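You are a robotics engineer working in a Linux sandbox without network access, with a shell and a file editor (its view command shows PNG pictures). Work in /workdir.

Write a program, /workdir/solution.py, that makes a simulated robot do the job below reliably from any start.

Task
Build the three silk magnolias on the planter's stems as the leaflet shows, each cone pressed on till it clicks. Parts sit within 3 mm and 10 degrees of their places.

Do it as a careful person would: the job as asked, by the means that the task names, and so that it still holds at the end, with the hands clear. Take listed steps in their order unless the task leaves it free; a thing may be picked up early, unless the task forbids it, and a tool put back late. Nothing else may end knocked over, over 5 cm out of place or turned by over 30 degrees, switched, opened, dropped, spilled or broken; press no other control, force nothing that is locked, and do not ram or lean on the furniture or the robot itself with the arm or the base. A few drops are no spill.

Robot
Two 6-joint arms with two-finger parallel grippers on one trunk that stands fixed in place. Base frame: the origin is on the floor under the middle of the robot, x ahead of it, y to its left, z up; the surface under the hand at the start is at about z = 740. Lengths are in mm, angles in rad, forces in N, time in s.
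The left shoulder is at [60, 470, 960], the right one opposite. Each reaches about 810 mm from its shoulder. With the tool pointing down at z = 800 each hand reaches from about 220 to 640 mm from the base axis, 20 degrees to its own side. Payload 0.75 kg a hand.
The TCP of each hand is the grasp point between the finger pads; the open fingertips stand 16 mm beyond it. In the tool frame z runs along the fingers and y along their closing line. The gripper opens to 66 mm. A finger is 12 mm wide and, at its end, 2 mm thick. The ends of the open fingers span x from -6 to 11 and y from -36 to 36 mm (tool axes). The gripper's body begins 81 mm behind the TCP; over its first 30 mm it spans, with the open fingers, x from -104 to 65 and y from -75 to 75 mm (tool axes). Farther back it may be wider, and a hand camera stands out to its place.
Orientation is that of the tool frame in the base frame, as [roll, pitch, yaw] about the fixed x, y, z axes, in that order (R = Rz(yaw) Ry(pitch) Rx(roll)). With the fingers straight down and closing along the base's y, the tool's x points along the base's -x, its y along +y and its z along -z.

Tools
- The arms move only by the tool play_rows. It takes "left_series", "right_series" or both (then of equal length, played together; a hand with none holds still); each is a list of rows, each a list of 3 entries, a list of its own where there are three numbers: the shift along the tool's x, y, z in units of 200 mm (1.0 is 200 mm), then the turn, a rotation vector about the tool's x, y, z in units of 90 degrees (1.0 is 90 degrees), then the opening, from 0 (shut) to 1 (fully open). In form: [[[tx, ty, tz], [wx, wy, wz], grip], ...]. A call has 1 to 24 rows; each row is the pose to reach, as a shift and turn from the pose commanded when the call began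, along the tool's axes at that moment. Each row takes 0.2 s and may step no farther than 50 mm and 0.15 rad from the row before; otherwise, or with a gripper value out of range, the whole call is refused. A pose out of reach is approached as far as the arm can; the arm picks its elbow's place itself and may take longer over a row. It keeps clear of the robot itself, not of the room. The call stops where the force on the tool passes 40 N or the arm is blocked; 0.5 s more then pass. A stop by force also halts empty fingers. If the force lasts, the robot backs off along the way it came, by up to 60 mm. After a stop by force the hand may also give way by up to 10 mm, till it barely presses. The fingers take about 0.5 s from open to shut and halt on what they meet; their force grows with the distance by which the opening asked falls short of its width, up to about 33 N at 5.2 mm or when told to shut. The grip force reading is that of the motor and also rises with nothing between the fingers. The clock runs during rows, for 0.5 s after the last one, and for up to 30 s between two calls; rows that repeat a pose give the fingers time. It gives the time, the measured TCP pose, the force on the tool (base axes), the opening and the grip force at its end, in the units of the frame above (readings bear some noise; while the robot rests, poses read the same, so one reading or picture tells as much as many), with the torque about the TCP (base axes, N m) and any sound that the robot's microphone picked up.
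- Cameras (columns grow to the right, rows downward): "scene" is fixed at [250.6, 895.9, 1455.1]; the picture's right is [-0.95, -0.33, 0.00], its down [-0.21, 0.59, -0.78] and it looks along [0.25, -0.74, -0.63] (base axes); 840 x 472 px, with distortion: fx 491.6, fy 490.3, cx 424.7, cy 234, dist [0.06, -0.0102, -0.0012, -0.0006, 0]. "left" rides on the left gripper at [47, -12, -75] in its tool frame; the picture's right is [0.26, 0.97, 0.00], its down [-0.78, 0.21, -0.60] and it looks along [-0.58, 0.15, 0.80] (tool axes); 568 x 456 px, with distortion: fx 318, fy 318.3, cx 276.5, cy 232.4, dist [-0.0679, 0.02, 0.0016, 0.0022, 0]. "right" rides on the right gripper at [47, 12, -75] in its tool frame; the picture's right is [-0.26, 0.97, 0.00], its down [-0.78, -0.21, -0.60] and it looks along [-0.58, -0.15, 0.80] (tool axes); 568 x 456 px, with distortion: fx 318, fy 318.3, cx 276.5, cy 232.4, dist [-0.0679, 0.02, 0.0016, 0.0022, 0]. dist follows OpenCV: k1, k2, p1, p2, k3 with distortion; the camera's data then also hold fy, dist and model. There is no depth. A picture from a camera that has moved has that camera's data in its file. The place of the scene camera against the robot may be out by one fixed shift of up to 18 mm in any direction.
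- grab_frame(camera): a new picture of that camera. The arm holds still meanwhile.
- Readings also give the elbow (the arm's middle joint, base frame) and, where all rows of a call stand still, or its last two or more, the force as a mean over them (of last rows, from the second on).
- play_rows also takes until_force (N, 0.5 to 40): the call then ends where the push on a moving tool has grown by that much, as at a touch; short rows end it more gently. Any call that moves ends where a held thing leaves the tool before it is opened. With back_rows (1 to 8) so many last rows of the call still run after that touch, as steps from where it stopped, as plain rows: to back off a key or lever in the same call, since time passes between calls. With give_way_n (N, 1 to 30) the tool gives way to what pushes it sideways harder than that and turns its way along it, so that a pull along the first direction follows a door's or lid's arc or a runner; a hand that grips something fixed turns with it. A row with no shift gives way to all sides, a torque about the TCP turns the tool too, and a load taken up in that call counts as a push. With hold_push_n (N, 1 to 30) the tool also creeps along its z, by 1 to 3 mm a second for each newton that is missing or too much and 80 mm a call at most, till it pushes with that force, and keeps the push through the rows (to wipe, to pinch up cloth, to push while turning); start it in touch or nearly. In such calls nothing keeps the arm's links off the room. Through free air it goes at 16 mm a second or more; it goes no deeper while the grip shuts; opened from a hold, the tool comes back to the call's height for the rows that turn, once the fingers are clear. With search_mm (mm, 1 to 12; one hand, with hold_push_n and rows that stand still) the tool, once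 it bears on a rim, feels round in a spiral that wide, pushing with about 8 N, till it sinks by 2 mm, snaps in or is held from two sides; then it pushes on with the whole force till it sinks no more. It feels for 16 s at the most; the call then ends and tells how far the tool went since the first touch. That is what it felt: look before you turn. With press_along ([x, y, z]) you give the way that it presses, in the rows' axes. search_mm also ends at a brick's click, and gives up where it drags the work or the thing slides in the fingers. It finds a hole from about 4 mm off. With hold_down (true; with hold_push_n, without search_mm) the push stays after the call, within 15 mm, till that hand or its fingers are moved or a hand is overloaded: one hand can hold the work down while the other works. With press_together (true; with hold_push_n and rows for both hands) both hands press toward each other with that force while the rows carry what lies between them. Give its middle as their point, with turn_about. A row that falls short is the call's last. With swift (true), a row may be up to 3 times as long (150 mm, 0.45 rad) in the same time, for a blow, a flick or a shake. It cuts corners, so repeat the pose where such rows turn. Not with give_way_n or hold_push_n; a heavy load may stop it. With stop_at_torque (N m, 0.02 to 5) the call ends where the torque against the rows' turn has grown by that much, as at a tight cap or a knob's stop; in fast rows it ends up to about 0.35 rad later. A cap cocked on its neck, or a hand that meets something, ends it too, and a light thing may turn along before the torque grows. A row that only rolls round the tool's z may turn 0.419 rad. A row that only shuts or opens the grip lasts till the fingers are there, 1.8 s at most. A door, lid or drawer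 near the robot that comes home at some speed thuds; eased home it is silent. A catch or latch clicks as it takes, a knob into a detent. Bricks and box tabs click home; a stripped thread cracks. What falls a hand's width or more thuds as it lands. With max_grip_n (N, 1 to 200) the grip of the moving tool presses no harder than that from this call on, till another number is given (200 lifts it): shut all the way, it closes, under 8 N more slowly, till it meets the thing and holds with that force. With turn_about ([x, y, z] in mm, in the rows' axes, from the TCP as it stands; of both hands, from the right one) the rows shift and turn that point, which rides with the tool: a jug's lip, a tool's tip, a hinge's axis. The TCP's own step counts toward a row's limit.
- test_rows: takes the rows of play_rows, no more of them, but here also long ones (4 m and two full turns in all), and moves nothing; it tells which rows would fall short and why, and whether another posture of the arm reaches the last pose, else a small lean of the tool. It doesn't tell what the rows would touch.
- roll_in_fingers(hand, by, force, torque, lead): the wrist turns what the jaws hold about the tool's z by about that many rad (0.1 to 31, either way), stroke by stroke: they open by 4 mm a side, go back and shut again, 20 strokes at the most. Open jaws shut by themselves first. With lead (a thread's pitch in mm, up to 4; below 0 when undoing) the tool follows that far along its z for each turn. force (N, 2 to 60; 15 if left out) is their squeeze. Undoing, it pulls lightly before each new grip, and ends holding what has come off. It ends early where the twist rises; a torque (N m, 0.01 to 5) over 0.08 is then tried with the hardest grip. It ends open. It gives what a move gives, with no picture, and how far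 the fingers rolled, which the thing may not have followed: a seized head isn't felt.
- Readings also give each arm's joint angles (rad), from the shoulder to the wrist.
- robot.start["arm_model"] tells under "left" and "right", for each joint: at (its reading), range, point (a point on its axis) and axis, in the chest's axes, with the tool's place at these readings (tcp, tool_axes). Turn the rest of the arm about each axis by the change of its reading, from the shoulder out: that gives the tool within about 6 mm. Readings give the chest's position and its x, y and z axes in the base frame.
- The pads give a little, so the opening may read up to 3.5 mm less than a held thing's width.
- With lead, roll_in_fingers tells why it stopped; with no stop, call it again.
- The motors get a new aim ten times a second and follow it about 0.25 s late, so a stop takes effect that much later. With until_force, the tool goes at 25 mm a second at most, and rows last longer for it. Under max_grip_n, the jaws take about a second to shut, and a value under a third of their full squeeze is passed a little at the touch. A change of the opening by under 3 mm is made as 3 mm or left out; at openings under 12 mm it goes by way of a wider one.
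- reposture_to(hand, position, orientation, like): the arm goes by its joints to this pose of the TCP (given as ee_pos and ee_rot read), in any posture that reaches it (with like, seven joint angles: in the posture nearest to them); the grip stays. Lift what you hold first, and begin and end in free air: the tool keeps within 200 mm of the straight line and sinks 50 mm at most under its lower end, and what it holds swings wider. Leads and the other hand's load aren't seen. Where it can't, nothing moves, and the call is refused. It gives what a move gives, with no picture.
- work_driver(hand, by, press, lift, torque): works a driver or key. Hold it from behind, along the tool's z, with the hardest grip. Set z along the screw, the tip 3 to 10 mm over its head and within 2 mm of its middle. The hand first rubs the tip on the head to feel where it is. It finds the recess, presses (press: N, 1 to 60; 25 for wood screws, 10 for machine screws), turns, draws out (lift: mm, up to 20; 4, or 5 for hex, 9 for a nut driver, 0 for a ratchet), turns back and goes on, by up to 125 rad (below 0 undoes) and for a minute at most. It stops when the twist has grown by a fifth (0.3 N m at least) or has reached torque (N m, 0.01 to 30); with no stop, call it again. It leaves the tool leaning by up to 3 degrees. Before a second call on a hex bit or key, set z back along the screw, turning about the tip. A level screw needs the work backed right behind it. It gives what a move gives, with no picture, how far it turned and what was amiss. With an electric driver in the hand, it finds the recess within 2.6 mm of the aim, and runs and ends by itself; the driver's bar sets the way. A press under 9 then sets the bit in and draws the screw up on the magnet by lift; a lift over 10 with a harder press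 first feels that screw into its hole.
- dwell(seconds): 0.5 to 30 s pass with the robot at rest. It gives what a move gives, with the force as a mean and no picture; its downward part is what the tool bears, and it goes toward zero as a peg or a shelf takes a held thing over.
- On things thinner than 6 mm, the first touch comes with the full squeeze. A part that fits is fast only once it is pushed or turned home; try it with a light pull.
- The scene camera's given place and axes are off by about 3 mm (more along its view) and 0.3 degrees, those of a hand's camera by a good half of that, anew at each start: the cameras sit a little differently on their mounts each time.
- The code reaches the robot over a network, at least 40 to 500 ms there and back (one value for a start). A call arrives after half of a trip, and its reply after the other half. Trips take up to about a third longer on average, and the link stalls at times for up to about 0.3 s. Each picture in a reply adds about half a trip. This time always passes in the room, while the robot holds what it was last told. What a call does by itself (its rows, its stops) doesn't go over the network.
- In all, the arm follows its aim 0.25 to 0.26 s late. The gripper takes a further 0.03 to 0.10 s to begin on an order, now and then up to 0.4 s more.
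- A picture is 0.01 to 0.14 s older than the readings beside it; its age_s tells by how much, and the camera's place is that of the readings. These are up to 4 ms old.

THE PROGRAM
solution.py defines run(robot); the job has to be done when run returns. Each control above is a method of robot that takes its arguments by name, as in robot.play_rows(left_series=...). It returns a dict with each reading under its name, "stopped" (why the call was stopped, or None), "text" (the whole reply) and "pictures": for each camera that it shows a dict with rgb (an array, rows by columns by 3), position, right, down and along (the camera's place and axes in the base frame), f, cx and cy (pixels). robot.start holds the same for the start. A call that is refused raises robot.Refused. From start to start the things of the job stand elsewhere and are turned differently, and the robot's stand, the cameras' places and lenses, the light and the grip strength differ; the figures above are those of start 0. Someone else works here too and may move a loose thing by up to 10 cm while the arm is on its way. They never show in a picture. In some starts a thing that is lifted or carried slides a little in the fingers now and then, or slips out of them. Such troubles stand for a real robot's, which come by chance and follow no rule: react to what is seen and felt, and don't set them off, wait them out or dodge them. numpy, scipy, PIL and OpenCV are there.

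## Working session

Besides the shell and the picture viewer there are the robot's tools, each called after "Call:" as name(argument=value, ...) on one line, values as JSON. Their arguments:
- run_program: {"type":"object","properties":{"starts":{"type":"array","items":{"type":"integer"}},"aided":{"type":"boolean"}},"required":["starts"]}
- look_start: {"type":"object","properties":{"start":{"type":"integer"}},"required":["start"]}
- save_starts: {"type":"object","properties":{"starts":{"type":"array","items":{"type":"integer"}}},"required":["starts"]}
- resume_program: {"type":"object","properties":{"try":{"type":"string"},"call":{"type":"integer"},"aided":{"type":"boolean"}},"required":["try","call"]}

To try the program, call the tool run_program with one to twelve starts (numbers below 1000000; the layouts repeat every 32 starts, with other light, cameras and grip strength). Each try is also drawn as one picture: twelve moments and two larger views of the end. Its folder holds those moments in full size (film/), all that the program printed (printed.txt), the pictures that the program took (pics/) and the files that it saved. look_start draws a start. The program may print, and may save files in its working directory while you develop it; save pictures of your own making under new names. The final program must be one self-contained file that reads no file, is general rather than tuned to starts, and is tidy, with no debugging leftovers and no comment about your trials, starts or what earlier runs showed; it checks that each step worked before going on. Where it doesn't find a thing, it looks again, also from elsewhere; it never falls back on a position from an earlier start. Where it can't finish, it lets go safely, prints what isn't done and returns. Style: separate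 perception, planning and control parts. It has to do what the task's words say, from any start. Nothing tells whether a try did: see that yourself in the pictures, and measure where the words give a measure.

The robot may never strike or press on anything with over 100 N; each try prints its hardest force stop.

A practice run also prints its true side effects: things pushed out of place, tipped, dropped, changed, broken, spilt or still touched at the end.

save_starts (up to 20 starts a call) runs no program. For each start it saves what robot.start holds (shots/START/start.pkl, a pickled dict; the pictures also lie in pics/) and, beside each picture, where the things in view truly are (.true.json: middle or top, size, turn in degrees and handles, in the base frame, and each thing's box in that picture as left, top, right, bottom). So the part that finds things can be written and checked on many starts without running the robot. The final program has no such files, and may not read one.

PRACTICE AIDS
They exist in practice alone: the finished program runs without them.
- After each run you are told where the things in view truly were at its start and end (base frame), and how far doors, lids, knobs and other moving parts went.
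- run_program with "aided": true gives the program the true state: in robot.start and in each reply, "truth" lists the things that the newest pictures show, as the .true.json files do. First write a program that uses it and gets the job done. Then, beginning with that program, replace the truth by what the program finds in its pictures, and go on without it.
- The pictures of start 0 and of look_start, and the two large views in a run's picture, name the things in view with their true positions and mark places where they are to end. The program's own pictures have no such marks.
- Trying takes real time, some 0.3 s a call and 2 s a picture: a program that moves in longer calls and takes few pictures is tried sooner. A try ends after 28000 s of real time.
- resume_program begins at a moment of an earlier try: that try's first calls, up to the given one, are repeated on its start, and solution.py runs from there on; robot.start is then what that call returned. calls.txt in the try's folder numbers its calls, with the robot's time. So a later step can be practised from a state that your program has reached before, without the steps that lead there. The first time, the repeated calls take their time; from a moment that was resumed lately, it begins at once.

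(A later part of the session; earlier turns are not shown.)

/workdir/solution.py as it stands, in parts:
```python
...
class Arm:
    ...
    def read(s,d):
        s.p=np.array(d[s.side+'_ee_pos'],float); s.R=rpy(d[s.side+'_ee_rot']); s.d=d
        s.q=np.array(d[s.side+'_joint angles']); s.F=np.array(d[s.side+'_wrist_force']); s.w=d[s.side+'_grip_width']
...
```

Call:
run_program(starts=[0,1,2,3,4,5])

```text
start 0: the program ran to its end; ended at 21 s after 9 calls; force stops 0; side effects: none; picture: runs/011_start0/film.png
truly, at the start (base frame, mm): stem planter middle [612.0, 124.0, 847.0], turned 97.0 degrees; leaf pair middle [519.0, 245.0, 746.0], turned 89.0 degrees; wide petal ring middle [421.0, 450.0, 751.0], turned -94.0 degrees; narrow petal ring middle [391.0, -268.0, 756.0], turned -82.0 degrees; stamen ring middle [437.0, 128.0, 745.0], turned -171.0 degrees; leaf pair middle [590.0, -90.0, 746.0], turned -35.0 degrees; wide petal ring middle [369.0, 283.0, 751.0], turned 62.0 degrees; narrow petal ring middle [495.0, -246.0, 756.0], turned -7.0 degrees; stamen ring middle [398.0, 0.0, 745.0], turned -30.0 degrees; leaf pair middle [714.0, -250.0, 746.0], turned -125.0 degrees; wide petal ring middle [588.0, 424.0, 751.0], turned -160.0 degrees; narrow petal ring middle [399.0, -101.0, 756.0], turned -52.0 degrees; stamen ring middle [508.0, 130.0, 745.0], turned -80.0 degrees; flower cone middle [394.0, -187.0, 748.0], turned 179.0 degrees; flower cone middle [394.0, 140.0, 748.0], turned -50.0 degrees; flower cone middle [302.0, -269.0, 748.0], turned 89.0 degrees
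truly, at the end (base frame, mm): stem planter middle [612.0, 124.0, 847.0], turned 97.0 degrees; leaf pair middle [519.0, 245.0, 746.0], turned 89.0 degrees; wide petal ring middle [421.0, 450.0, 751.0], turned -94.0 degrees; narrow petal ring middle [391.0, -268.0, 756.0], turned -82.0 degrees; stamen ring middle [437.0, 128.0, 745.0], turned -171.0 degrees; leaf pair middle [590.0, -90.0, 746.0], turned -35.0 degrees; wide petal ring middle [369.0, 283.0, 751.0], turned 62.0 degrees; narrow petal ring middle [495.0, -246.0, 756.0], turned -7.0 degrees; stamen ring middle [398.0, 0.0, 745.0], turned -30.0 degrees; leaf pair middle [714.0, -250.0, 746.0], turned -125.0 degrees; wide petal ring middle [588.0, 424.0, 751.0], turned -160.0 degrees; narrow petal ring middle [399.0, -101.0, 756.0], turned -52.0 degrees; stamen ring middle [508.0, 130.0, 745.0], turned -80.0 degrees; flower cone middle [394.0, -187.0, 748.0], turned 179.0 degrees; flower cone middle [394.0, 140.0, 748.0], turned -50.0 degrees; flower cone middle [302.0, -269.0, 748.0], turned 89.0 degrees
pid 2440 start 1933.1555531024933
24 rows 3.824648380279541 5.5
24 rows 4.671781778335571 11.1
24 rows 4.814162015914917 16.7
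1 row 1.4774036407470703 17.6
1 row 0.7602400779724121 18.6
1 row 0.775989294052124 19.6
pic 1.1480591297149658 
pic 0.9710266590118408 
pic 1.0241544246673584 
end 1952.623892068863

start 1: the program ran to its end; ended at 19 s after 9 calls; force stops 0; side effects: none; picture: runs/011_start1/film.png
truly, at the start (base frame, mm): stem planter middle [547.0, 29.0, 847.0], turned -120.0 degrees; leaf pair middle [559.0, 224.0, 746.0], turned -5.0 degrees; wide petal ring middle [333.0, 315.0, 751.0], turned -77.0 degrees; narrow petal ring middle [449.0, -382.0, 756.0], turned -101.0 degrees; stamen ring middle [325.0, 68.0, 745.0], turned -176.0 degrees; leaf pair middle [541.0, -196.0, 746.0], turned 43.0 degrees; wide petal ring middle [337.0, 181.0, 751.0], turned 2.0 degrees; narrow petal ring middle [563.0, -438.0, 756.0], turned -66.0 degrees; stamen ring middle [321.0, -50.0, 745.0], turned -170.0 degrees; leaf pair middle [599.0, -322.0, 746.0], turned -35.0 degrees; wide petal ring middle [510.0, 339.0, 751.0], turned -89.0 degrees; narrow petal ring middle [320.0, -226.0, 756.0], turned 48.0 degrees; stamen ring middle [441.0, 234.0, 745.0], turned 51.0 degrees; flower cone middle [414.0, -273.0, 748.0], turned -46.0 degrees; flower cone middle [380.0, -123.0, 748.0], turned 64.0 degrees; flower cone middle [376.0, 41.0, 748.0], turned -155.0 degrees
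truly, at the end (base frame, mm): stem planter middle [547.0, 29.0, 847.0], turned -120.0 degrees; leaf pair middle [559.0, 224.0, 746.0], turned -5.0 degrees; wide petal ring middle [333.0, 315.0, 751.0], turned -77.0 degrees; narrow petal ring middle [449.0, -382.0, 756.0], turned -101.0 degrees; stamen ring middle [325.0, 68.0, 745.0], turned -176.0 degrees; leaf pair middle [541.0, -196.0, 746.0], turned 43.0 degrees; wide petal ring middle [337.0, 181.0, 751.0], turned 2.0 degrees; narrow petal ring middle [563.0, -438.0, 756.0], turned -66.0 degrees; stamen ring middle [321.0, -50.0, 745.0], turned -170.0 degrees; leaf pair middle [599.0, -322.0, 746.0], turned -35.0 degrees; wide petal ring middle [510.0, 339.0, 751.0], turned -89.0 degrees; narrow petal ring middle [320.0, -226.0, 756.0], turned 48.0 degrees; stamen ring middle [441.0, 234.0, 745.0], turned 51.0 degrees; flower cone middle [414.0, -273.0, 748.0], turned -46.0 degrees; flower cone middle [380.0, -123.0, 748.0], turned 64.0 degrees; flower cone middle [376.0, 41.0, 748.0], turned -155.0 degrees
pid 2432 start 1932.4474866390228
24 rows 3.7602944374084473 5.4
24 rows 4.8845601081848145 10.8
24 rows 4.705179214477539 16.2
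1 row 1.3518939018249512 17.0
1 row 0.7675600051879883 17.9
1 row 0.7085661888122559 18.7
pic 1.0347442626953125 
pic 0.7665936946868896 
pic 0.7442128658294678 
end 1951.172078371048

start 2: the program ran to its end; ended at 22 s after 9 calls; force stops 0; side effects: none; picture: runs/011_start2/film.png
truly, at the start (base frame, mm): stem planter middle [519.0, -52.0, 847.0], turned -94.0 degrees; leaf pair middle [654.0, 104.0, 746.0], turned -66.0 degrees; wide petal ring middle [344.0, 343.0, 751.0], turned -84.0 degrees; narrow petal ring middle [336.0, -279.0, 756.0], turned -61.0 degrees; stamen ring middle [416.0, -102.0, 745.0], turned -79.0 degrees; leaf pair middle [498.0, -279.0, 746.0], turned 6.0 degrees; wide petal ring middle [358.0, 182.0, 751.0], turned -57.0 degrees; narrow petal ring middle [484.0, -410.0, 756.0], turned -114.0 degrees; stamen ring middle [289.0, -74.0, 745.0], turned 174.0 degrees; leaf pair middle [647.0, -254.0, 746.0], turned 103.0 degrees; wide petal ring middle [537.0, 202.0, 751.0], turned -172.0 degrees; narrow petal ring middle [316.0, -165.0, 756.0], turned 78.0 degrees; stamen ring middle [355.0, 78.0, 745.0], turned -78.0 degrees; flower cone middle [628.0, -35.0, 748.0], turned -147.0 degrees; flower cone middle [360.0, 12.0, 748.0], turned -30.0 degrees; flower cone middle [409.0, -47.0, 748.0], turned -73.0 degrees
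truly, at the end (base frame, mm): stem planter middle [519.0, -52.0, 847.0], turned -94.0 degrees; leaf pair middle [654.0, 104.0, 746.0], turned -66.0 degrees; wide petal ring middle [344.0, 343.0, 751.0], turned -84.0 degrees; narrow petal ring middle [336.0, -279.0, 756.0], turned -61.0 degrees; stamen ring middle [416.0, -102.0, 745.0], turned -79.0 degrees; leaf pair middle [498.0, -279.0, 746.0], turned 6.0 degrees; wide petal ring middle [358.0, 182.0, 751.0], turned -57.0 degrees; narrow petal ring middle [484.0, -410.0, 756.0], turned -114.0 degrees; stamen ring middle [289.0, -74.0, 745.0], turned 174.0 degrees; leaf pair middle [647.0, -254.0, 746.0], turned 103.0 degrees; wide petal ring middle [537.0, 202.0, 751.0], turned -172.0 degrees; narrow petal ring middle [316.0, -165.0, 756.0], turned 78.0 degrees; stamen ring middle [355.0, 78.0, 745.0], turned -78.0 degrees; flower cone middle [628.0, -35.0, 748.0], turned -147.0 degrees; flower cone middle [360.0, 12.0, 748.0], turned -30.0 degrees; flower cone middle [409.0, -47.0, 748.0], turned -73.0 degrees
pid 2385 start 1906.3076157569885
24 rows 3.7596778869628906 5.5
24 rows 4.121552228927612 11.2
24 rows 3.768328905105591 16.8
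1 row 1.4083564281463623 17.9
1 row 0.6538598537445068 18.9
1 row 0.6995878219604492 20.0
pic 1.21221923828125 
pic 1.383634090423584 
pic 1.2979955673217773 
end 1924.6138486862183

start 3: the program ran to its end; ended at 19 s after 9 calls; force stops 0; side effects: none; picture: runs/011_start3/film.png
truly, at the start (base frame, mm): stem planter middle [605.0, -78.0, 847.0], turned -106.0 degrees; leaf pair middle [571.0, 153.0, 746.0], turned -49.0 degrees; wide petal ring middle [458.0, 295.0, 751.0], turned 90.0 degrees; narrow petal ring middle [341.0, -261.0, 756.0], turned -84.0 degrees; stamen ring middle [396.0, -148.0, 745.0], turned -54.0 degrees; leaf pair middle [620.0, -292.0, 746.0], turned -168.0 degrees; wide petal ring middle [414.0, 160.0, 751.0], turned -76.0 degrees; narrow petal ring middle [552.0, -431.0, 756.0], turned 55.0 degrees; stamen ring middle [329.0, -85.0, 745.0], turned -88.0 degrees; leaf pair middle [760.0, -372.0, 746.0], turned 38.0 degrees; wide petal ring middle [596.0, 280.0, 751.0], turned 6.0 degrees; narrow petal ring middle [471.0, -307.0, 756.0], turned -19.0 degrees; stamen ring middle [396.0, 30.0, 745.0], turned 140.0 degrees; flower cone middle [449.0, -201.0, 748.0], turned -166.0 degrees; flower cone middle [424.0, -82.0, 748.0], turned -118.0 degrees; flower cone middle [489.0, -27.0, 748.0], turned 103.0 degrees
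truly, at the end (base frame, mm): stem planter middle [605.0, -78.0, 847.0], turned -106.0 degrees; leaf pair middle [571.0, 153.0, 746.0], turned -49.0 degrees; wide petal ring middle [458.0, 295.0, 751.0], turned 90.0 degrees; narrow petal ring middle [341.0, -261.0, 756.0], turned -84.0 degrees; stamen ring middle [396.0, -148.0, 745.0], turned -54.0 degrees; leaf pair middle [620.0, -292.0, 746.0], turned -168.0 degrees; wide petal ring middle [414.0, 160.0, 751.0], turned -76.0 degrees; narrow petal ring middle [552.0, -431.0, 756.0], turned 55.0 degrees; stamen ring middle [329.0, -85.0, 745.0], turned -88.0 degrees; leaf pair middle [760.0, -372.0, 746.0], turned 38.0 degrees; wide petal ring middle [596.0, 280.0, 751.0], turned 6.0 degrees; narrow petal ring middle [471.0, -307.0, 756.0], turned -19.0 degrees; stamen ring middle [396.0, 30.0, 745.0], turned 140.0 degrees; flower cone middle [449.0, -201.0, 748.0], turned -166.0 degrees; flower cone middle [424.0, -82.0, 748.0], turned -118.0 degrees; flower cone middle [489.0, -27.0, 748.0], turned 103.0 degrees
pid 2388 start 1906.2443397045135
24 rows 3.6823172569274902 5.4
24 rows 4.270178556442261 10.8
24 rows 3.7784414291381836 16.2
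1 row 1.2648189067840576 16.9
1 row 0.5518109798431396 17.7
1 row 0.647629976272583 18.7
pic 0.95945143699646 
pic 0.7337970733642578 
pic 1.0233573913574219 
end 1923.15700340271

start 4: the program ran to its end; ended at 20 s after 9 calls; force stops 0; side effects: none; picture: runs/011_start4/film.png
truly, at the start (base frame, mm): stem planter middle [570.0, 82.0, 847.0], turned -79.0 degrees; leaf pair middle [526.0, 294.0, 746.0], turned -42.0 degrees; wide petal ring middle [361.0, 400.0, 751.0], turned 167.0 degrees; narrow petal ring middle [364.0, -255.0, 756.0], turned 15.0 degrees; stamen ring middle [443.0, 147.0, 745.0], turned 88.0 degrees; leaf pair middle [413.0, 18.0, 746.0], turned -11.0 degrees; wide petal ring middle [342.0, 228.0, 751.0], turned -155.0 degrees; narrow petal ring middle [518.0, -274.0, 756.0], turned 158.0 degrees; stamen ring middle [470.0, -114.0, 745.0], turned -174.0 degrees; leaf pair middle [677.0, -180.0, 746.0], turned -103.0 degrees; wide petal ring middle [563.0, 433.0, 751.0], turned -86.0 degrees; narrow petal ring middle [317.0, -144.0, 756.0], turned -75.0 degrees; stamen ring middle [537.0, -95.0, 745.0], turned -160.0 degrees; flower cone middle [306.0, -20.0, 748.0], turned -97.0 degrees; flower cone middle [296.0, 49.0, 748.0], turned 84.0 degrees; flower cone middle [464.0, -197.0, 748.0], turned -28.0 degrees
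truly, at the end (base frame, mm): stem planter middle [570.0, 82.0, 847.0], turned -79.0 degrees; leaf pair middle [526.0, 294.0, 746.0], turned -42.0 degrees; wide petal ring middle [361.0, 400.0, 751.0], turned 167.0 degrees; narrow petal ring middle [364.0, -255.0, 756.0], turned 15.0 degrees; stamen ring middle [443.0, 147.0, 745.0], turned 88.0 degrees; leaf pair middle [413.0, 18.0, 746.0], turned -11.0 degrees; wide petal ring middle [342.0, 228.0, 751.0], turned -155.0 degrees; narrow petal ring middle [518.0, -274.0, 756.0], turned 158.0 degrees; stamen ring middle [470.0, -114.0, 745.0], turned -174.0 degrees; leaf pair middle [677.0, -180.0, 746.0], turned -103.0 degrees; wide petal ring middle [563.0, 433.0, 751.0], turned -86.0 degrees; narrow petal ring middle [317.0, -144.0, 756.0], turned -75.0 degrees; stamen ring middle [537.0, -95.0, 745.0], turned -160.0 degrees; flower cone middle [306.0, -20.0, 748.0], turned -97.0 degrees; flower cone middle [296.0, 49.0, 748.0], turned 84.0 degrees; flower cone middle [464.0, -197.0, 748.0], turned -28.0 degrees
pid 2380 start 1906.172369003296
24 rows 3.8002371788024902 5.5
24 rows 4.504133224487305 10.9
24 rows 3.8645856380462646 16.4
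1 row 1.3051421642303467 17.2
1 row 0.637427568435669 18.1
1 row 0.6542825698852539 19.0
pic 1.175386667251587 
pic 1.163649082183838 
pic 1.1093790531158447 
end 1924.3875637054443

start 5: the program ran to its end; ended at 19 s after 9 calls; force stops 0; side effects: none; picture: runs/011_start5/film.png
truly, at the start (base frame, mm): stem planter middle [520.0, 71.0, 847.0], turned -1.0 degrees; leaf pair middle [634.0, 276.0, 746.0], turned -113.0 degrees; wide petal ring middle [315.0, 432.0, 751.0], turned -146.0 degrees; narrow petal ring middle [319.0, -288.0, 756.0], turned -147.0 degrees; stamen ring middle [567.0, 178.0, 745.0], turned 83.0 degrees; leaf pair middle [597.0, -226.0, 746.0], turned 83.0 degrees; wide petal ring middle [350.0, 275.0, 751.0], turned -88.0 degrees; narrow petal ring middle [478.0, -218.0, 756.0], turned -95.0 degrees; stamen ring middle [545.0, 282.0, 745.0], turned 4.0 degrees; leaf pair middle [489.0, -311.0, 746.0], turned 161.0 degrees; wide petal ring middle [490.0, 424.0, 751.0], turned -101.0 degrees; narrow petal ring middle [354.0, -173.0, 756.0], turned -169.0 degrees; stamen ring middle [471.0, -18.0, 745.0], turned -51.0 degrees; flower cone middle [530.0, -10.0, 748.0], turned 156.0 degrees; flower cone middle [318.0, -79.0, 748.0], turned 107.0 degrees; flower cone middle [483.0, 189.0, 748.0], turned -39.0 degrees
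truly, at the end (base frame, mm): stem planter middle [520.0, 71.0, 847.0], turned -1.0 degrees; leaf pair middle [634.0, 276.0, 746.0], turned -113.0 degrees; wide petal ring middle [315.0, 432.0, 751.0], turned -146.0 degrees; narrow petal ring middle [319.0, -288.0, 756.0], turned -147.0 degrees; stamen ring middle [567.0, 178.0, 745.0], turned 83.0 degrees; leaf pair middle [597.0, -226.0, 746.0], turned 83.0 degrees; wide petal ring middle [350.0, 275.0, 751.0], turned -88.0 degrees; narrow petal ring middle [478.0, -218.0, 756.0], turned -95.0 degrees; stamen ring middle [545.0, 282.0, 745.0], turned 4.0 degrees; leaf pair middle [489.0, -311.0, 746.0], turned 161.0 degrees; wide petal ring middle [490.0, 424.0, 751.0], turned -101.0 degrees; narrow petal ring middle [354.0, -173.0, 756.0], turned -169.0 degrees; stamen ring middle [471.0, -18.0, 745.0], turned -51.0 degrees; flower cone middle [530.0, -10.0, 748.0], turned 156.0 degrees; flower cone middle [318.0, -79.0, 748.0], turned 107.0 degrees; flower cone middle [483.0, 189.0, 748.0], turned -39.0 degrees
pid 2363 start 1904.0459868907928
24 rows 4.069641590118408 5.4
24 rows 4.329222202301025 10.8
24 rows 4.155298233032227 16.1
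1 row 1.323561191558838 16.9
1 row 0.6182811260223389 17.7
1 row 0.5299663543701172 18.5
pic 1.0342903137207031 
pic 0.7502737045288086 
pic 0.8973231315612793 
end 1921.7550301551819
```

```bash
cd /workdir
mkdir -p src; cat > src/00_head.py <<'E'
"""Builds the three silk magnolias on the planter's stems.

Lengths are in mm and angles in rad, in the robot's base frame.
"""
from dataclasses import dataclass, field

import cv2
import numpy as np
from scipy import ndimage
from scipy.spatial.transform import Rotation

E
cat > src/10_kinematics.py <<'E'

# =============================================================================
# Geometry and kinematics
# =============================================================================

UP = np.array([0.0, 0.0, 1.0])
SIDES = ("left", "right")
SHOULDER = {"left": np.array([60.0, 470.0, 960.0]), "right": np.array([60.0, -470.0, 960.0])}
UPPER_ARM = np.array([59.55, 0.0, 300.0])
FOREARM = 300.0
HAND = 199.7
# The joint ranges that plans may use: inside the stops, and off the stretched elbow and wrist.
JOINT_LOW = np.array([-2.0, -1.6, 0.50, -2.7, 0.28, -2.95])
JOINT_HIGH = np.array([2.0, 1.14, 2.75, 2.7, 2.08, 2.95])
deg = np.radians


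def unit(v):
    return v / np.linalg.norm(v, axis=-1, keepdims=True)


def wrap(angle, period=2 * np.pi):
    return (angle + period / 2) % period - period / 2


def heading(angle):
    """The level unit vector(s) that point along this angle."""
    angle = np.asarray(angle, float)
    return np.stack([np.cos(angle), np.sin(angle), np.zeros_like(angle)], -1)


def bearing(v):
    return np.arctan2(v[..., 1], v[..., 0])


def rot_z(angle):
    c, s = np.cos(angle), np.sin(angle)
    out = np.zeros(np.shape(angle) + (3, 3))
    out[..., 0, 0], out[..., 0, 1], out[..., 1, 0], out[..., 1, 1], out[..., 2, 2] = c, -s, s, c, 1
    return out


def rot_y(angle):
    c, s = np.cos(angle), np.sin(angle)
    out = np.zeros(np.shape(angle) + (3, 3))
    out[..., 0, 0], out[..., 0, 2], out[..., 2, 0], out[..., 2, 2], out[..., 1, 1] = c, s, -s, c, 1
    return out


def rot_vec(v):
    return Rotation.from_rotvec(v).as_matrix()


def log_rot(matrix):
    return Rotation.from_matrix(matrix).as_rotvec()


def turn(matrix, v):
    """Applies rotation(s) to vector(s)."""
    return np.einsum("...ij,...j->...i", matrix, v)


def hand_axes(azimuth, tilt):
    """Tool axes with a level closing line, the camera on the `azimuth` side and the fingers
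    swung from straight down toward that side by `tilt` (so the camera is on top if tilt > 0)."""
    return rot_z(azimuth) @ rot_y(-np.asarray(tilt, float)) @ np.diag([1.0, -1.0, -1.0])


def links(side, q):
    """Elbow, wrist and tool position and the tool's axes for joint angles q (..., 6)."""
    q = np.asarray(q, float)
    axes = rot_z(q[..., 0]) @ rot_y(q[..., 1])
    elbow = SHOULDER[side] + axes @ UPPER_ARM
    axes = axes @ rot_y(q[..., 2])
    wrist = elbow + FOREARM * axes[..., 2]
    axes = axes @ rot_z(q[..., 3]) @ rot_y(q[..., 4]) @ rot_z(q[..., 5])
    return elbow, wrist, wrist + HAND * axes[..., 2], axes


def forward(side, q):
    return links(side, q)[2:]


def inverse(side, position, axes):
    """Joint angles (elbow up, wrist bent down) for tool pose(s); NaN where out of reach."""
    wrist = position - HAND * axes[..., 2] - SHOULDER[side]
    upper = np.linalg.norm(UPPER_ARM)
    lean = np.arctan2(UPPER_ARM[0], UPPER_ARM[2])
    cosine = ((wrist ** 2).sum(-1) - upper ** 2 - FOREARM ** 2) / (2 * upper * FOREARM)
    bend = np.arccos(np.where(abs(cosine) <= 1, cosine, np.nan))
    waist = bearing(wrist)
    shoulder = (np.arctan2(np.hypot(wrist[..., 0], wrist[..., 1]), wrist[..., 2]) - lean
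                - np.arctan2(FOREARM * np.sin(bend), upper + FOREARM * np.cos(bend)))
    elbow = bend + lean
    rest = np.swapaxes(rot_z(waist) @ rot_y(shoulder + elbow), -1, -2) @ axes
    return np.stack([waist, shoulder, elbow, np.arctan2(rest[..., 1, 2], rest[..., 0, 2]),
                     np.arccos(np.clip(rest[..., 2, 2], -1, 1)),
                     np.arctan2(rest[..., 2, 1], -rest[..., 2, 0])], -1)


def joint_margin(q):
    """How far q lies inside the usable joint ranges (negative outside or out of reach)."""
    return np.nan_to_num(np.minimum(q - JOINT_LOW, JOINT_HIGH - q).min(-1), nan=-1.0)


def joint_lines(side, q):
    """A point on each joint's axis and that axis' direction, for one posture."""
    elbow, wrist, _, axes = links(side, q)
    across = rot_z(q[0])[:, 1]
    forearm = rot_z(q[0]) @ rot_y(q[1] + q[2])
    points = np.array([SHOULDER[side], SHOULDER[side], elbow, wrist, wrist, wrist])
    return points, np.array([UP, across, across, forearm[:, 2],
                             (forearm @ rot_z(q[3]))[:, 1], axes[:, 2]])


def jacobian(side, q, point):
    """How a point that rides with the tool moves with each joint (3 x 6, mm per rad)."""
    points, directions = joint_lines(side, q)
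    return np.cross(directions, point - points).T


def gravity_load(side, q):
    """The rough torque of the arm's own weight about each joint (N m)."""
    elbow, wrist, _, axes = links(side, q)
    masses = ((0.8, (SHOULDER[side] + elbow) / 2, 2), (0.75, (elbow + wrist) / 2, 3),
              (0.8, wrist + axes @ [-10.0, 0.0, 90.0], 6))
    load = np.zeros(6)
    for mass, centre, joints in masses:
        load[:joints] -= 9.81e-3 * mass * jacobian(side, q, centre)[2, :joints]
    return load

E
cat > src/60_arm.py <<'E'

# =============================================================================
# Control: the arms
# =============================================================================

FULL_OPENING = 66.0


class Trouble(Exception):
    """A step did not go as planned; the caller may look again and retry."""


class JointLag:
    """Learns how far each soft joint trails its command: a sag under load plus friction."""

    SAG = np.array([0.0, -2.9, -3.0, -3.0, -3.0, 0.0]) * 1e-3       # rad per N m
    FRICTION = np.array([2.2, 6.5, 5.5, 3.2, 5.0, 3.0]) * 1e-3      # rad, without load
    FRICTION_GROWTH = np.array([0.0, 0.16, 0.22, 0.0, 0.0, 0.0])    # per N m

    def __init__(self):
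        prior = np.array([1 / 1.0e-3, 1 / 2.5e-3]) ** 2
        self.normal = np.tile(np.diag(prior), (6, 1, 1))
        self.moment = prior * np.stack([self.SAG, self.FRICTION], -1)

    def _terms(self, load, direction):
        return np.stack([load, direction * (1 + self.FRICTION_GROWTH * abs(load))], -1)

    def predict(self, load, direction):
        factors = np.linalg.solve(self.normal, self.moment[..., None])[..., 0]
        return (self._terms(load, direction) * factors).sum(-1)

    def learn(self, load, direction, lag, moved):
        terms = self._terms(load, direction)
        miss = lag - self.predict(load, direction)
        weight = moved / (2e-3 ** 2 + miss ** 2)
        self.normal += weight[:, None, None] * terms[:, :, None] * terms[:, None, :]
        self.moment += (weight * lag)[:, None] * terms


class Arm:
    """One arm, driven in true joint angles: readings plus the calibrated offsets."""

    def __init__(self, robot, side, mount):
        self.robot, self.side, self.mount = robot, side, mount
        self.lag = JointLag()
        self.direction = np.ones(6)
        self.opening = FULL_OPENING
        self._read(robot.start)
        self.command = self.reading.copy()

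    @property
    def q(self):
        return self.reading + self.mount.offsets

    @property
    def pose(self):
        return forward(self.side, self.q)

    def _read(self, reply):
        axes = Rotation.from_euler("xyz", reply[self.side + "_ee_rot"]).as_matrix()
        self.reading = inverse(self.side, np.array(reply[self.side + "_ee_pos"], float), axes)
        self.width = reply[self.side + "_grip_width"]
        self.reply = reply

    def anchor(self, lift=15.0):
        """Sets the commanded pose outright, a little above where the hand is."""
        position, axes = forward(self.side, self.reading)
        position = position + lift * UP
        self._read(self.robot.reposture_to(
            hand=self.side, position=position.tolist(),
            orientation=Rotation.from_matrix(axes).as_euler("xyz").tolist()))
        self.command = inverse(self.side, position, axes)

    def play(self, commands, openings, **options):
        """Sends joint commands as rows of tool poses; raises Trouble if the arm is stopped."""
        commands, openings = self._subdivide(commands, openings, 3 if options.get("swift") else 1)
        heard = ""
        for first in range(0, len(commands), 24):
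            origin, frame = forward(self.side, self.command)
            batch = commands[first:first + 24]
            positions, axes = forward(self.side, batch)
            rows = zip(((positions - origin) @ frame / 200).tolist(),
                       (log_rot(frame.T @ axes) / (np.pi / 2)).tolist(),
                       (openings[first:first + 24] / FULL_OPENING).tolist())
            reply = self.robot.play_rows(**{self.side + "_series": [list(r) for r in rows]},
                                         **options)
            self._read(reply)
            self.command, self.opening = batch[-1], openings[first:first + 24][-1]
            heard += reply["text"]
            if reply["stopped"] or "out of reach" in reply["text"]:
                self.command = self.reading.copy()
                raise Trouble(f"the {self.side} arm was stopped: {reply['stopped'] or 'out of reach'}")
        return heard

    def _subdivide(self, commands, openings, stretch):
        out, widths, last = [], [], self.command
        for command, opening in zip(commands, np.broadcast_to(openings, len(commands))):
            count = 1
            while True:
                steps = np.linspace(last, command, count + 1)
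                positions, axes = forward(self.side, steps)
                shift = np.linalg.norm(np.diff(positions, axis=0), axis=1).max()
                swing = np.linalg.norm(log_rot(np.swapaxes(axes[:-1], 1, 2) @ axes[1:]), axis=1).max()
                if shift < 49 * stretch and swing < 0.147 * stretch:
                    break
                count += 1
            out.extend(steps[1:])
            widths.extend([opening] * count)
            last = command
        return np.array(out), np.array(widths)

    def follow(self, path, opening=None, rest=1, free=True, **options):
        """Moves through true joint postures, one a row, leading each joint by its lag.

        Joints that need not move keep their command, so that their friction holds them."""
        opening = self.opening if opening is None else opening
        began = self.q
        turning_point, command, commands = began.copy(), self.command.copy(), []
        for q in path:
            moving = abs(q - turning_point) > 5e-4
            self.direction = np.where(moving, np.sign(q - turning_point), self.direction)
            turning_point = np.where(moving, q, turning_point)
            lead = self.lag.predict(gravity_load(self.side, q), self.direction)
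            command = np.where(moving, q - self.mount.offsets + lead, command)
            commands.append(command)
        self.play(commands + [command] * rest, opening, **options)
        if free and rest:
            run = (self.q - began) * self.direction
            self.lag.learn(gravity_load(self.side, self.q), self.direction,
                           self.command - self.reading, run > 0.01)

    def glide(self, postures, step=40.0, swing=0.13, **options):
        """Moves straight in joint space through the postures, easing off at the end."""
        path, last = [], self.q
        for q in postures:
            positions, axes = forward(self.side, np.linspace(last, q, 9))
            length = np.linalg.norm(np.diff(positions, axis=0), axis=1).max() * 8
            angle = np.linalg.norm(log_rot(np.swapaxes(axes[:-1], 1, 2) @ axes[1:]), axis=1).max() * 8
            count = int(np.ceil(max(length / step, angle / swing, 1)))
            path.extend(np.linspace(last, q, count + 1)[1:])
            last = q
        before = path[-2] if len(path) > 1 else self.q
        path[-1:] = [before + share * (last - before) for share in (0.65, 0.92, 1.0)]
        self.follow(path, **options)

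    def grip(self, opening, rest=0):
        self.play([self.command] * (1 + rest), opening)

E
cat > build.py <<'E'
import sys,glob
# usage: build.py [dev main files...]  -> solution.py
src=''.join(open(f).read() for f in sorted(glob.glob('/workdir/src/*.py')))
for f in sys.argv[1:]: src+='\n'+open(f).read()
open('/workdir/solution.py','w').write(src.rstrip()+'\n'); compile(src,'solution.py','exec')
E
python3 - <<'E'
import pickle,numpy as np
np.set_printoptions(precision=6,suppress=True)
for s in (0,5,27):
    d=pickle.load(open(f'/workdir/shots/{s}/start.pkl','rb'))
    from scipy.spatial.transform import Rotation as R
    for side in ('left','right'):
        p=d['pictures'][side]; M=R.from_euler('xyz',d[side+'_ee_rot']).as_matrix()
        C=np.array([p['right'],p['down'],p['along']]).T
        print(s,side,M.T@(p['position']-np.array(d[side+'_ee_pos'])),R.from_matrix(M.T@C).as_rotvec(),p['f'],p['cx'],p['cy'],p['dist'])
print(p['right'],p['position'],d.keys())
E
```

```text
0 left [ 46.577491 -13.093126 -75.332645] [-0.544712 -0.416891  1.264257] 318.0 276.5 232.4 [-0.0679  0.02    0.0016  0.0022  0.    ]
0 right [ 47.239059  12.10956  -76.136455] [-0.448535 -0.579757  1.760584] 318.0 276.5 232.4 [-0.0679  0.02    0.0016  0.0022  0.    ]
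5 left [ 47.83255  -11.921874 -75.328654] [-0.543143 -0.420204  1.264481] 318.0 276.5 232.4 [-0.0679  0.02    0.0016  0.0022  0.    ]
5 right [ 47.184438  12.803855 -75.999211] [-0.447982 -0.583083  1.760806] 318.0 276.5 232.4 [-0.0679  0.02    0.0016  0.0022  0.    ]
27 left [ 47.791194 -11.824348 -75.736362] [-0.542853 -0.417211  1.263919] 318.0 276.5 232.4 [-0.0679  0.02    0.0016  0.0022  0.    ]
27 right [ 47.511206  12.689261 -75.88088 ] [-0.447671 -0.582151  1.757584] 318.0 276.5 232.4 [-0.0679  0.02    0.0016  0.0022  0.    ]
[ 0.2509  0.9679 -0.0145] [ 285.3 -104.9 1111.7] dict_keys(['stopped', 'text', 't', 'left_ee_pos', 'left_ee_rot', 'left_wrist_force', 'left_ft_torque', 'left_grip_width', 'left_finger_force', 'left_joint angles', 'left_elbow', 'right_ee_pos', 'right_ee_rot', 'right_wrist_force', 'right_ft_torque', 'right_grip_width', 'right_finger_force', 'right_joint angles', 'right_elbow', 'chest position', 'chest axes', 'pictures', 'arm_model'])
```

```bash
cd /workdir; cat > src/20_camera.py <<'E'

# =============================================================================
# Perception: cameras and their calibration
# =============================================================================

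class Mount:
    """What is known of one arm's joint offsets and of its camera's seat on the hand."""

    def __init__(self, side, start):
        picture = start["pictures"][side]
        axes = Rotation.from_euler("xyz", start[side + "_ee_rot"]).as_matrix()
        self.side = side
        self.given_place = axes.T @ (np.array(picture["position"]) - start[side + "_ee_pos"])
        self.given_axes = axes.T @ picture_axes(picture)
        self.errors = np.zeros(12)      # joint offsets, camera shift, camera turn

    @property
    def offsets(self):
        return self.errors[:6]

    @property
    def place(self):
        return self.given_place + self.errors[6:9]

    @property
    def axes(self):
        return rot_vec(self.errors[9:]) @ self.given_axes


def picture_axes(picture):
    u, _, v = np.linalg.svd(np.array([picture["right"], picture["down"], picture["along"]]).T)
    return u @ v


class Camera:
    """A lens at a pose."""

    def __init__(self, picture, origin=None, axes=None):
        self.origin = np.array(picture["position"], float) if origin is None else origin
        self.axes = picture_axes(picture) if axes is None else axes
        self.focal = np.array([picture["f"], picture.get("fy", picture["f"])])
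        self.centre = np.array([picture["cx"], picture["cy"]])
        self.distortion = np.array(picture.get("dist", np.zeros(5)), float)
        self.size = np.array(picture["rgb"].shape[1::-1])

    def _distort(self, xy):
        k1, k2, p1, p2, k3 = self.distortion
        x, y = xy[..., 0], xy[..., 1]
        r2 = np.minimum(x * x + y * y, 3.0)
        gain = 1 + r2 * (k1 + r2 * (k2 + r2 * k3))
        return np.stack([x * gain + 2 * p1 * x * y + p2 * (r2 + 2 * x * x),
                         y * gain + p1 * (r2 + 2 * y * y) + 2 * p2 * x * y], -1)

    def project(self, points):
        local = (points - self.origin) @ self.axes
        return self._distort(local[..., :2] / np.maximum(local[..., 2:], 1e-3)) * self.focal + self.centre

    def ray(self, pixels):
        seen = (np.asarray(pixels, float) - self.centre) / self.focal
        xy = seen.copy()
        for _ in range(8):
            xy += seen - self._distort(xy)
        return unit(np.concatenate([xy, np.ones_like(xy[..., :1])], -1) @ self.axes.T)

    def at_height(self, pixels, z):
        ray = self.ray(pixels)
        return self.origin + ray * ((z - self.origin[2]) / ray[..., 2])[..., None]

    def frames(self, pixels, margin=2):
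        return ((pixels >= margin) & (pixels <= self.size - 1 - margin)).all(-1)


class View:
    """A picture of a hand camera, with the joint readings at which it was taken."""

    def __init__(self, picture, mount, opening):
        self.picture, self.mount, self.opening = picture, mount, opening
        self.rgb = np.asarray(picture["rgb"])
        axes = picture_axes(picture) @ mount.given_axes.T
        self.reading = inverse(mount.side, picture["position"] - axes @ mount.given_place, axes)

    @property
    def hand(self):
        return forward(self.mount.side, self.reading + self.mount.offsets)

    @property
    def camera(self):
        position, axes = self.hand
        return Camera(self.picture, position + axes @ self.mount.place, axes @ self.mount.axes)

E
cat > dev.py <<'E'
import glob,pickle,json,sys,time
exec(''.join(open(f).read() for f in sorted(glob.glob('/workdir/src/*.py'))))
np.set_printoptions(precision=2,suppress=True,linewidth=200)
def start(s): return pickle.load(open(f'/workdir/shots/{s%32}/start.pkl','rb'))
def truth(s):
    T={}
    for c in ('scene','left','right'):
        for t in json.load(open(f'/workdir/shots/{s%32}/pics/000_{c}.true.json'))['things']: T[(t['name'],tuple(t['centre']))]=t
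    return list(T.values())
def save(name,rgb): cv2.imwrite('/workdir/v/'+name+'.png',np.ascontiguousarray(rgb[...,::-1] if rgb.ndim==3 else rgb))
def tile(ims,cols):
    ims=[np.dstack([i]*3) if i.ndim==2 else i for i in ims]
    H=max(i.shape[0] for i in ims);W=max(i.shape[1] for i in ims)
    ims=[cv2.copyMakeBorder(i.astype(np.uint8),0,H-i.shape[0],0,W-i.shape[1],0) for i in ims]
    while len(ims)%cols: ims.append(np.zeros_like(ims[0]))
    return np.vstack([np.hstack(ims[i:i+cols]) for i in range(0,len(ims),cols)])
E
cat > t5.py <<'E'
exec(open('dev.py').read())
ims=[]
for side in SIDES:
    M=np.array([start(s)['pictures'][side]['rgb'].max(2) for s in range(32)])
    m=np.percentile(M,90,axis=0); np.save(f'v/mask_{side}.npy',m<75)
    ims.append(np.clip(m*2,0,255))
save('m',cv2.resize(tile(ims,2),None,fx=1.5,fy=1.5))
for side in SIDES:
    P=np.array([Mount(side,start(s)).given_place for s in range(32)]); A=np.array([log_rot(Mount(side,start(s)).given_axes) for s in range(32)])
    print(side,P.mean(0),P.std(0),A.mean(0)*1000,A.std(0)*1000)
E
python3 t5.py
```

```text
left [ 47.14 -12.49 -75.45] [0.66 0.69 0.14] [-543.64 -418.76 1263.94] [1.36 1.27 1.04]
right [ 47.16  12.51 -76.08] [0.22 0.25 0.19] [-448.3  -582.45 1759.12] [1.2  1.33 1.23]
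```

View /workdir/v/m.png

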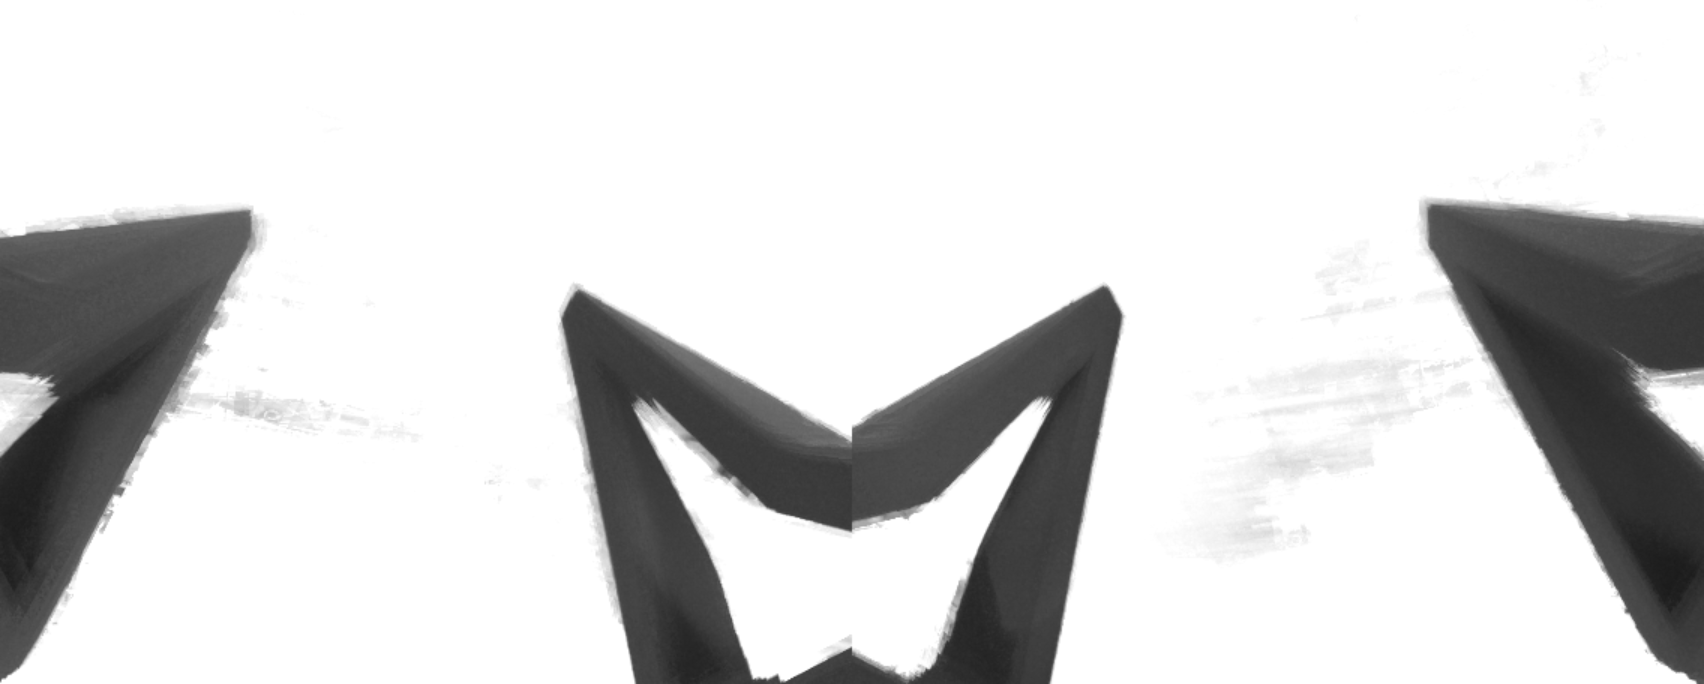

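```bash
cd /workdir; cat > t5.py <<'E'
exec(open('dev.py').read())
for run,side in (('010_start27','right'),('007_start27','right'),('007_start27','left'),('004_start0','left'),('004_start0','right')):
    L=pickle.load(open(f'runs/{run}/log.pkl','rb')); P=[];A=[]
    for e in L:
        if e[0]=='go': last=e[4]
        if e[0]=='pic' and e[1]==side:
            d=dict(last); d['pictures']=e[4]['pictures']; m=Mount(side,d); P.append(m.given_place);A.append(log_rot(m.given_axes))
    print(run,side,len(P),np.median(P,0),np.std(P,0),np.median(A,0)*1000,np.std(A,0)*1000)
    m=Mount(side,L[0][4]); print('   start',m.given_place,log_rot(m.given_axes)*1000)
E
python3 t5.py
```

```text
010_start27 right 32 [ 46.96  12.61 -76.03] [0.27 0.2  0.18] [-448.19 -581.86 1758.58] [1.05 1.09 0.85]
   start [ 47.51  12.69 -75.88] [-447.67 -582.15 1757.58]
007_start27 right 30 [ 47.17  12.53 -76.03] [0.38 0.38 0.52] [-447.78 -581.53 1758.61] [2.37 1.74 1.37]
   start [ 47.51  12.69 -75.88] [-447.67 -582.15 1757.58]
007_start27 left 13 [ 47.92 -12.18 -75.98] [0.21 0.25 0.44] [-543.39 -418.16 1262.8 ] [1.5  1.52 1.44]
   start [ 47.79 -11.82 -75.74] [-542.85 -417.21 1263.92]
004_start0 left 12 [ 46.48 -12.95 -75.24] [0.31 0.15 0.74] [-543.87 -416.69 1265.2 ] [1.32 2.92 0.82]
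   start [ 46.58 -13.09 -75.33] [-544.71 -416.89 1264.26]
004_start0 right 3 [ 46.92  12.31 -75.66] [0.36 0.36 0.34] [-447.87 -579.69 1760.17] [1.24 0.63 0.68]
   start [ 47.24  12.11 -76.14] [-448.54 -579.76 1760.58]
```

```bash
cd /workdir; cat > t5.py <<'E'
exec(open('dev.py').read())
side='right'
L=pickle.load(open(f'runs/010_start27/log.pkl','rb')); m=Mount(side,L[0][4]); m.given_place=np.array([46.96,12.61,-76.03]); m.given_axes=rot_vec(np.array([-448.19,-581.86,1758.58])/1000)
D=[]
for e in L:
    if e[0]=='go': last=e[4]
    if e[0]=='pic' and e[1]==side:
        v=View(e[4]['pictures'][side],m,66); qr=inverse(side,np.array(last[side+'_ee_pos']),Rotation.from_euler('xyz',last[side+'_ee_rot']).as_matrix()); qj=np.delete(last[side+'_joint angles'],2)
        D.append((v.reading,qr,qj))
D=np.array(D); u=2*np.pi/4096
print('pic-read',np.std(D[:,0]-D[:,1],0)*1000); print('pic-joint',np.std(D[:,0]-D[:,2],0)*1000);print('read-joint',np.std(D[:,1]-D[:,2],0)*1000)
for k,n in enumerate(('pic','read','joint')): print(n,'lattice',abs(np.exp(2j*np.pi*D[:,k]/u).mean(0)))
print((D[:12,0]-D[:12,1])*1000)
R=[(e[4]['right_ee_pos'],e[4]['right_ee_rot'],e[4]['right_joint angles'],e[4]['left_ee_pos'],e[4]['left_ee_rot']) for e in L if e[0]=='go']
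for r in R[20:32]: print(r)
E
python3 t5.py
```

```text
pic-read [0.79 0.67 1.12 1.2  1.18 1.43]
pic-joint [0.8  0.85 1.35 1.03 1.08 1.04]
read-joint [0.72 0.67 1.29 1.35 1.26 1.23]
pic lattice [0.18 0.16 0.07 0.27 0.09 0.17]
read lattice [0.05 0.2  0.38 0.19 0.16 0.1 ]
joint lattice [0.11 0.15 0.14 0.36 0.12 0.09]
[[-0.48  1.45 -2.44  0.56  2.93 -1.02]
 [ 0.86  1.11 -1.62  0.91  1.93 -0.21]
 [ 0.42  0.71 -1.29 -0.13  1.83  0.29]
 [ 1.27 -1.2   0.76 -1.34  1.71  0.41]
 [ 1.16 -0.5   0.38 -0.03  0.87  1.14]
 [ 0.73 -0.72  2.11  0.6  -0.93  0.87]
 [ 0.59  0.07  0.34 -1.25  1.29  1.56]
 [-0.04  0.34 -0.52 -1.42  0.74  0.1 ]
 [ 1.03 -0.17  0.45 -2.65  0.34  2.73]
 [ 0.07  1.35 -1.3   2.79  0.78 -2.27]
 [-1.14 -0.17  0.93  0.84  0.57 -1.9 ]
 [-0.12  1.15 -1.89 -0.67  2.53  0.85]]
([522.3, -84.9, 993.8], [-3.14, 0.576, -2.443], [0.695, 0.494, 0.0, 1.19, -0.002, 0.881, -0.002], [300.2, 329.8, 1074.8], [3.14, 0.157, 2.619])
([521.5, -85.6, 989.0], [-3.14, 0.574, -2.443], [0.695, 0.494, 0.0, 1.206, 0.0, 0.867, -0.003], [300.2, 329.8, 1074.8], [3.14, 0.157, 2.619])
([518.4, -81.4, 989.7], [-3.14, 0.574, -2.442], [0.705, 0.494, 0.0, 1.206, -0.005, 0.867, 0.007], [300.1, 329.9, 1074.9], [3.14, 0.157, 2.619])
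([516.4, -79.6, 989.6], [-3.138, 0.576, -2.44], [0.71, 0.494, 0.0, 1.206, -0.01, 0.867, 0.014], [300.1, 329.9, 1074.9], [3.14, 0.157, 2.619])
([517.9, -78.3, 991.7], [-3.14, 0.583, -2.44], [0.71, 0.496, 0.0, 1.199, -0.01, 0.866, 0.014], [300.1, 329.9, 1074.9], [3.14, 0.157, 2.619])
([520.1, -76.6, 997.6], [-3.14, 0.59, -2.441], [0.71, 0.499, 0.0, 1.176, -0.01, 0.876, 0.014], [300.0, 329.9, 1074.9], [3.14, 0.157, 2.619])
([518.3, -78.1, 993.0], [-3.14, 0.579, -2.442], [0.71, 0.499, 0.0, 1.189, -0.01, 0.878, 0.014], [300.0, 330.0, 1074.9], [3.14, 0.157, 2.619])
([522.4, -81.6, 993.1], [-3.14, 0.585, -2.442], [0.7, 0.499, 0.0, 1.189, -0.003, 0.869, 0.002], [300.0, 330.0, 1074.9], [3.14, 0.157, 2.619])
([521.3, -82.5, 992.8], [-3.14, 0.576, -2.442], [0.7, 0.499, 0.0, 1.189, -0.003, 0.88, 0.002], [300.0, 330.0, 1075.0], [3.14, 0.157, 2.619])
([521.3, -86.0, 982.7], [-3.14, 0.569, -2.443], [0.695, 0.499, 0.0, 1.218, 0.0, 0.855, -0.005], [300.0, 330.0, 1075.0], [3.14, 0.157, 2.619])
([522.9, -80.4, 996.5], [-3.14, 0.59, -2.443], [0.7, 0.497, 0.0, 1.182, -0.002, 0.873, 0.002], [299.9, 330.0, 1075.0], [3.14, 0.157, 2.619])
([521.3, -79.3, 996.4], [-3.14, 0.586, -2.442], [0.703, 0.499, 0.0, 1.18, -0.005, 0.878, 0.007], [299.9, 330.0, 1075.0], [3.14, 0.157, 2.619])
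```

```bash
cd /workdir; cat > t5.py <<'E'
exec(open('dev.py').read())
from scipy.optimize import least_squares
side='right'
obs,pts,P,mo,mR=pickle.load(open('obs.pkl','rb'))
obs=[o for o in obs if o[4]<0.25 and 2.6<o[3]<4.5 and o[6]>0.35 and o[5]<420]
L=pickle.load(open(f'runs/010_start27/log.pkl','rb')); m=Mount(side,L[0][4]); m.given_place=np.array([46.96,12.61,-76.03]); m.given_axes=rot_vec(np.array([-448.19,-581.86,1758.58])/1000)
D=[]
for e in L:
    if e[0]=='go': last=e[4]
    if e[0]=='pic' and e[1]==side:
        pic=e[4]['pictures'][side];v=View(pic,m,66); qr=inverse(side,np.array(last[side+'_ee_pos']),Rotation.from_euler('xyz',last[side+'_ee_rot']).as_matrix()); qj=np.delete(last[side+'_joint angles'],2)
        D.append((v.reading,qr,qj))
D=np.array(D); print(len(D),len(P),abs(np.array([p[0] for p in P])-D[:,0]).max())
X0=np.array([p[1] for p in pts]); n=len(pts); K,Ds=P[0][1],P[0][2]
I=np.array([o[0] for o in obs]);J=np.array([o[1] for o in obs]);UV=np.array([o[2] for o in obs])
def res(x,Q,raw=False):
    p,R=forward(side,Q+x[:6]); O=p+R@(m.given_place+x[6:9]*1000); RR=R@rot_vec(x[9:12])@m.given_axes; X=X0+x[12:].reshape(-1,3)*1000
    Y=np.einsum('ni,nij->nj',X[J]-O[I],RR[I])
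    r=cv2.projectPoints(Y,np.zeros(3),np.zeros(3),K,Ds)[0][:,0]-UV
    if raw: return r
    return np.r_[r.ravel(),x[:6]/0.3,x[6:9]/0.01,x[9:12]/0.015,(x[12:].reshape(-1,3)*1000/[2,2,20]).ravel()]
for name,w in (('pic',[1,0,0]),('read',[0,1,0]),('joint',[0,0,1]),('pic+joint',[.5,0,.5]),('pic+read',[.5,.5,0]),('all',[1/3]*3)):
    Q=np.einsum('nkj,k->nj',D,w)
    s=least_squares(res,np.zeros(12+3*n),args=(Q,),loss='soft_l1',f_scale=0.3,x_scale=0.01,max_nfev=40)
    r=res(s.x,Q,True); cm=np.array([r[I==i].mean(0) for i in range(len(Q)) if (I==i).sum()>2]); inner=np.concatenate([r[I==i]-r[I==i].mean(0) for i in range(len(Q)) if (I==i).sum()>2])
    print(name,'med %.2f'%np.median(np.linalg.norm(r,axis=1)),'common',cm.std(0),'inner',np.median(abs(inner))*1.48,s.x[:12]*1000)
E
python3 t5.py
```

```text
Traceback (most recent call last):
  File "/workdir/t5.py", line 13, in <module>
    D=np.array(D); print(len(D),len(P),abs(np.array([p[0] for p in P])-D[:,0]).max())
                                           ~~~~~~~~~~~~~~~~~~~~~~~~~~~^~~~~~~
ValueError: operands could not be broadcast together with shapes (62,6) (32,6) 
```

```bash
cd /workdir; python3 - <<'E'
s=open('t5.py').read()
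s=s.replace("L=pickle.load(open(f'runs/010_start27/log.pkl','rb'));","L=pickle.load(open(f'runs/007_start27/log.pkl','rb'))+pickle.load(open(f'runs/010_start27/log.pkl','rb'));")
s=s.replace("D=np.array(D); print(len(D),len(P),abs(np.array([p[0] for p in P])-D[:,0]).max())","D=np.array(D); PQ=np.array([p[0] for p in P]); idx=[np.argmin(abs(D[:,0]-q).max(1)) for q in PQ]; D=D[idx]; print(idx,abs(PQ-D[:,0]).max())")
open('t5.py','w').write(s)
E
python3 t5.py
```

```text
[np.int64(0), np.int64(1), np.int64(2), np.int64(3), np.int64(4), np.int64(5), np.int64(6), np.int64(7), np.int64(8), np.int64(9), np.int64(10), np.int64(11), np.int64(12), np.int64(13), np.int64(14), np.int64(15), np.int64(16), np.int64(17), np.int64(18), np.int64(19), np.int64(20), np.int64(21), np.int64(22), np.int64(23), np.int64(24), np.int64(25), np.int64(26), np.int64(27), np.int64(28), np.int64(29), np.int64(30), np.int64(31), np.int64(32), np.int64(33), np.int64(34), np.int64(35), np.int64(36), np.int64(37), np.int64(38), np.int64(39), np.int64(40), np.int64(41), np.int64(42), np.int64(43), np.int64(44), np.int64(45), np.int64(46), np.int64(47), np.int64(48), np.int64(49), np.int64(50), np.int64(51), np.int64(52), np.int64(53), np.int64(54), np.int64(55), np.int64(56), np.int64(57), np.int64(58), np.int64(59), np.int64(60), np.int64(61)] 0.003428731635118698
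pic med 0.22 common [0.73 0.43] inner 0.11142240862106212 [ 14.64  -0.02   1.39 -49.07  10.39  66.46  -0.96  -1.13   1.24  -3.07  -0.64   0.22]
read med 0.52 common [0.8  0.48] inner 0.21272638005237393 [ 14.81   2.02   1.98 -49.41  10.24  65.26  -1.13  -1.44   1.95  -3.61   1.1    0.24]
joint med 0.68 common [0.95 0.61] inner 0.20910537321952205 [ 14.28   0.71   3.97 -49.64   8.99  65.61  -1.24  -1.6    2.34  -3.93   1.07   0.25]
pic+joint med 0.40 common [0.78 0.46] inner 0.1348537390414546 [ 14.6    1.13   2.44 -49.27   9.78  65.8   -1.22  -1.38   1.72  -3.53   0.59   0.23]
pic+read med 0.32 common [0.72 0.4 ] inner 0.13395584695986423 [ 14.79   1.71   1.62 -49.23  10.25  65.83  -1.12  -1.28   1.55  -3.3    0.5    0.23]
all med 0.38 common [0.76 0.42] inner 0.1486215039802007 [ 14.75   1.7    2.4  -49.36   9.81  65.68  -1.22  -1.42   1.76  -3.56   0.85   0.24]
```

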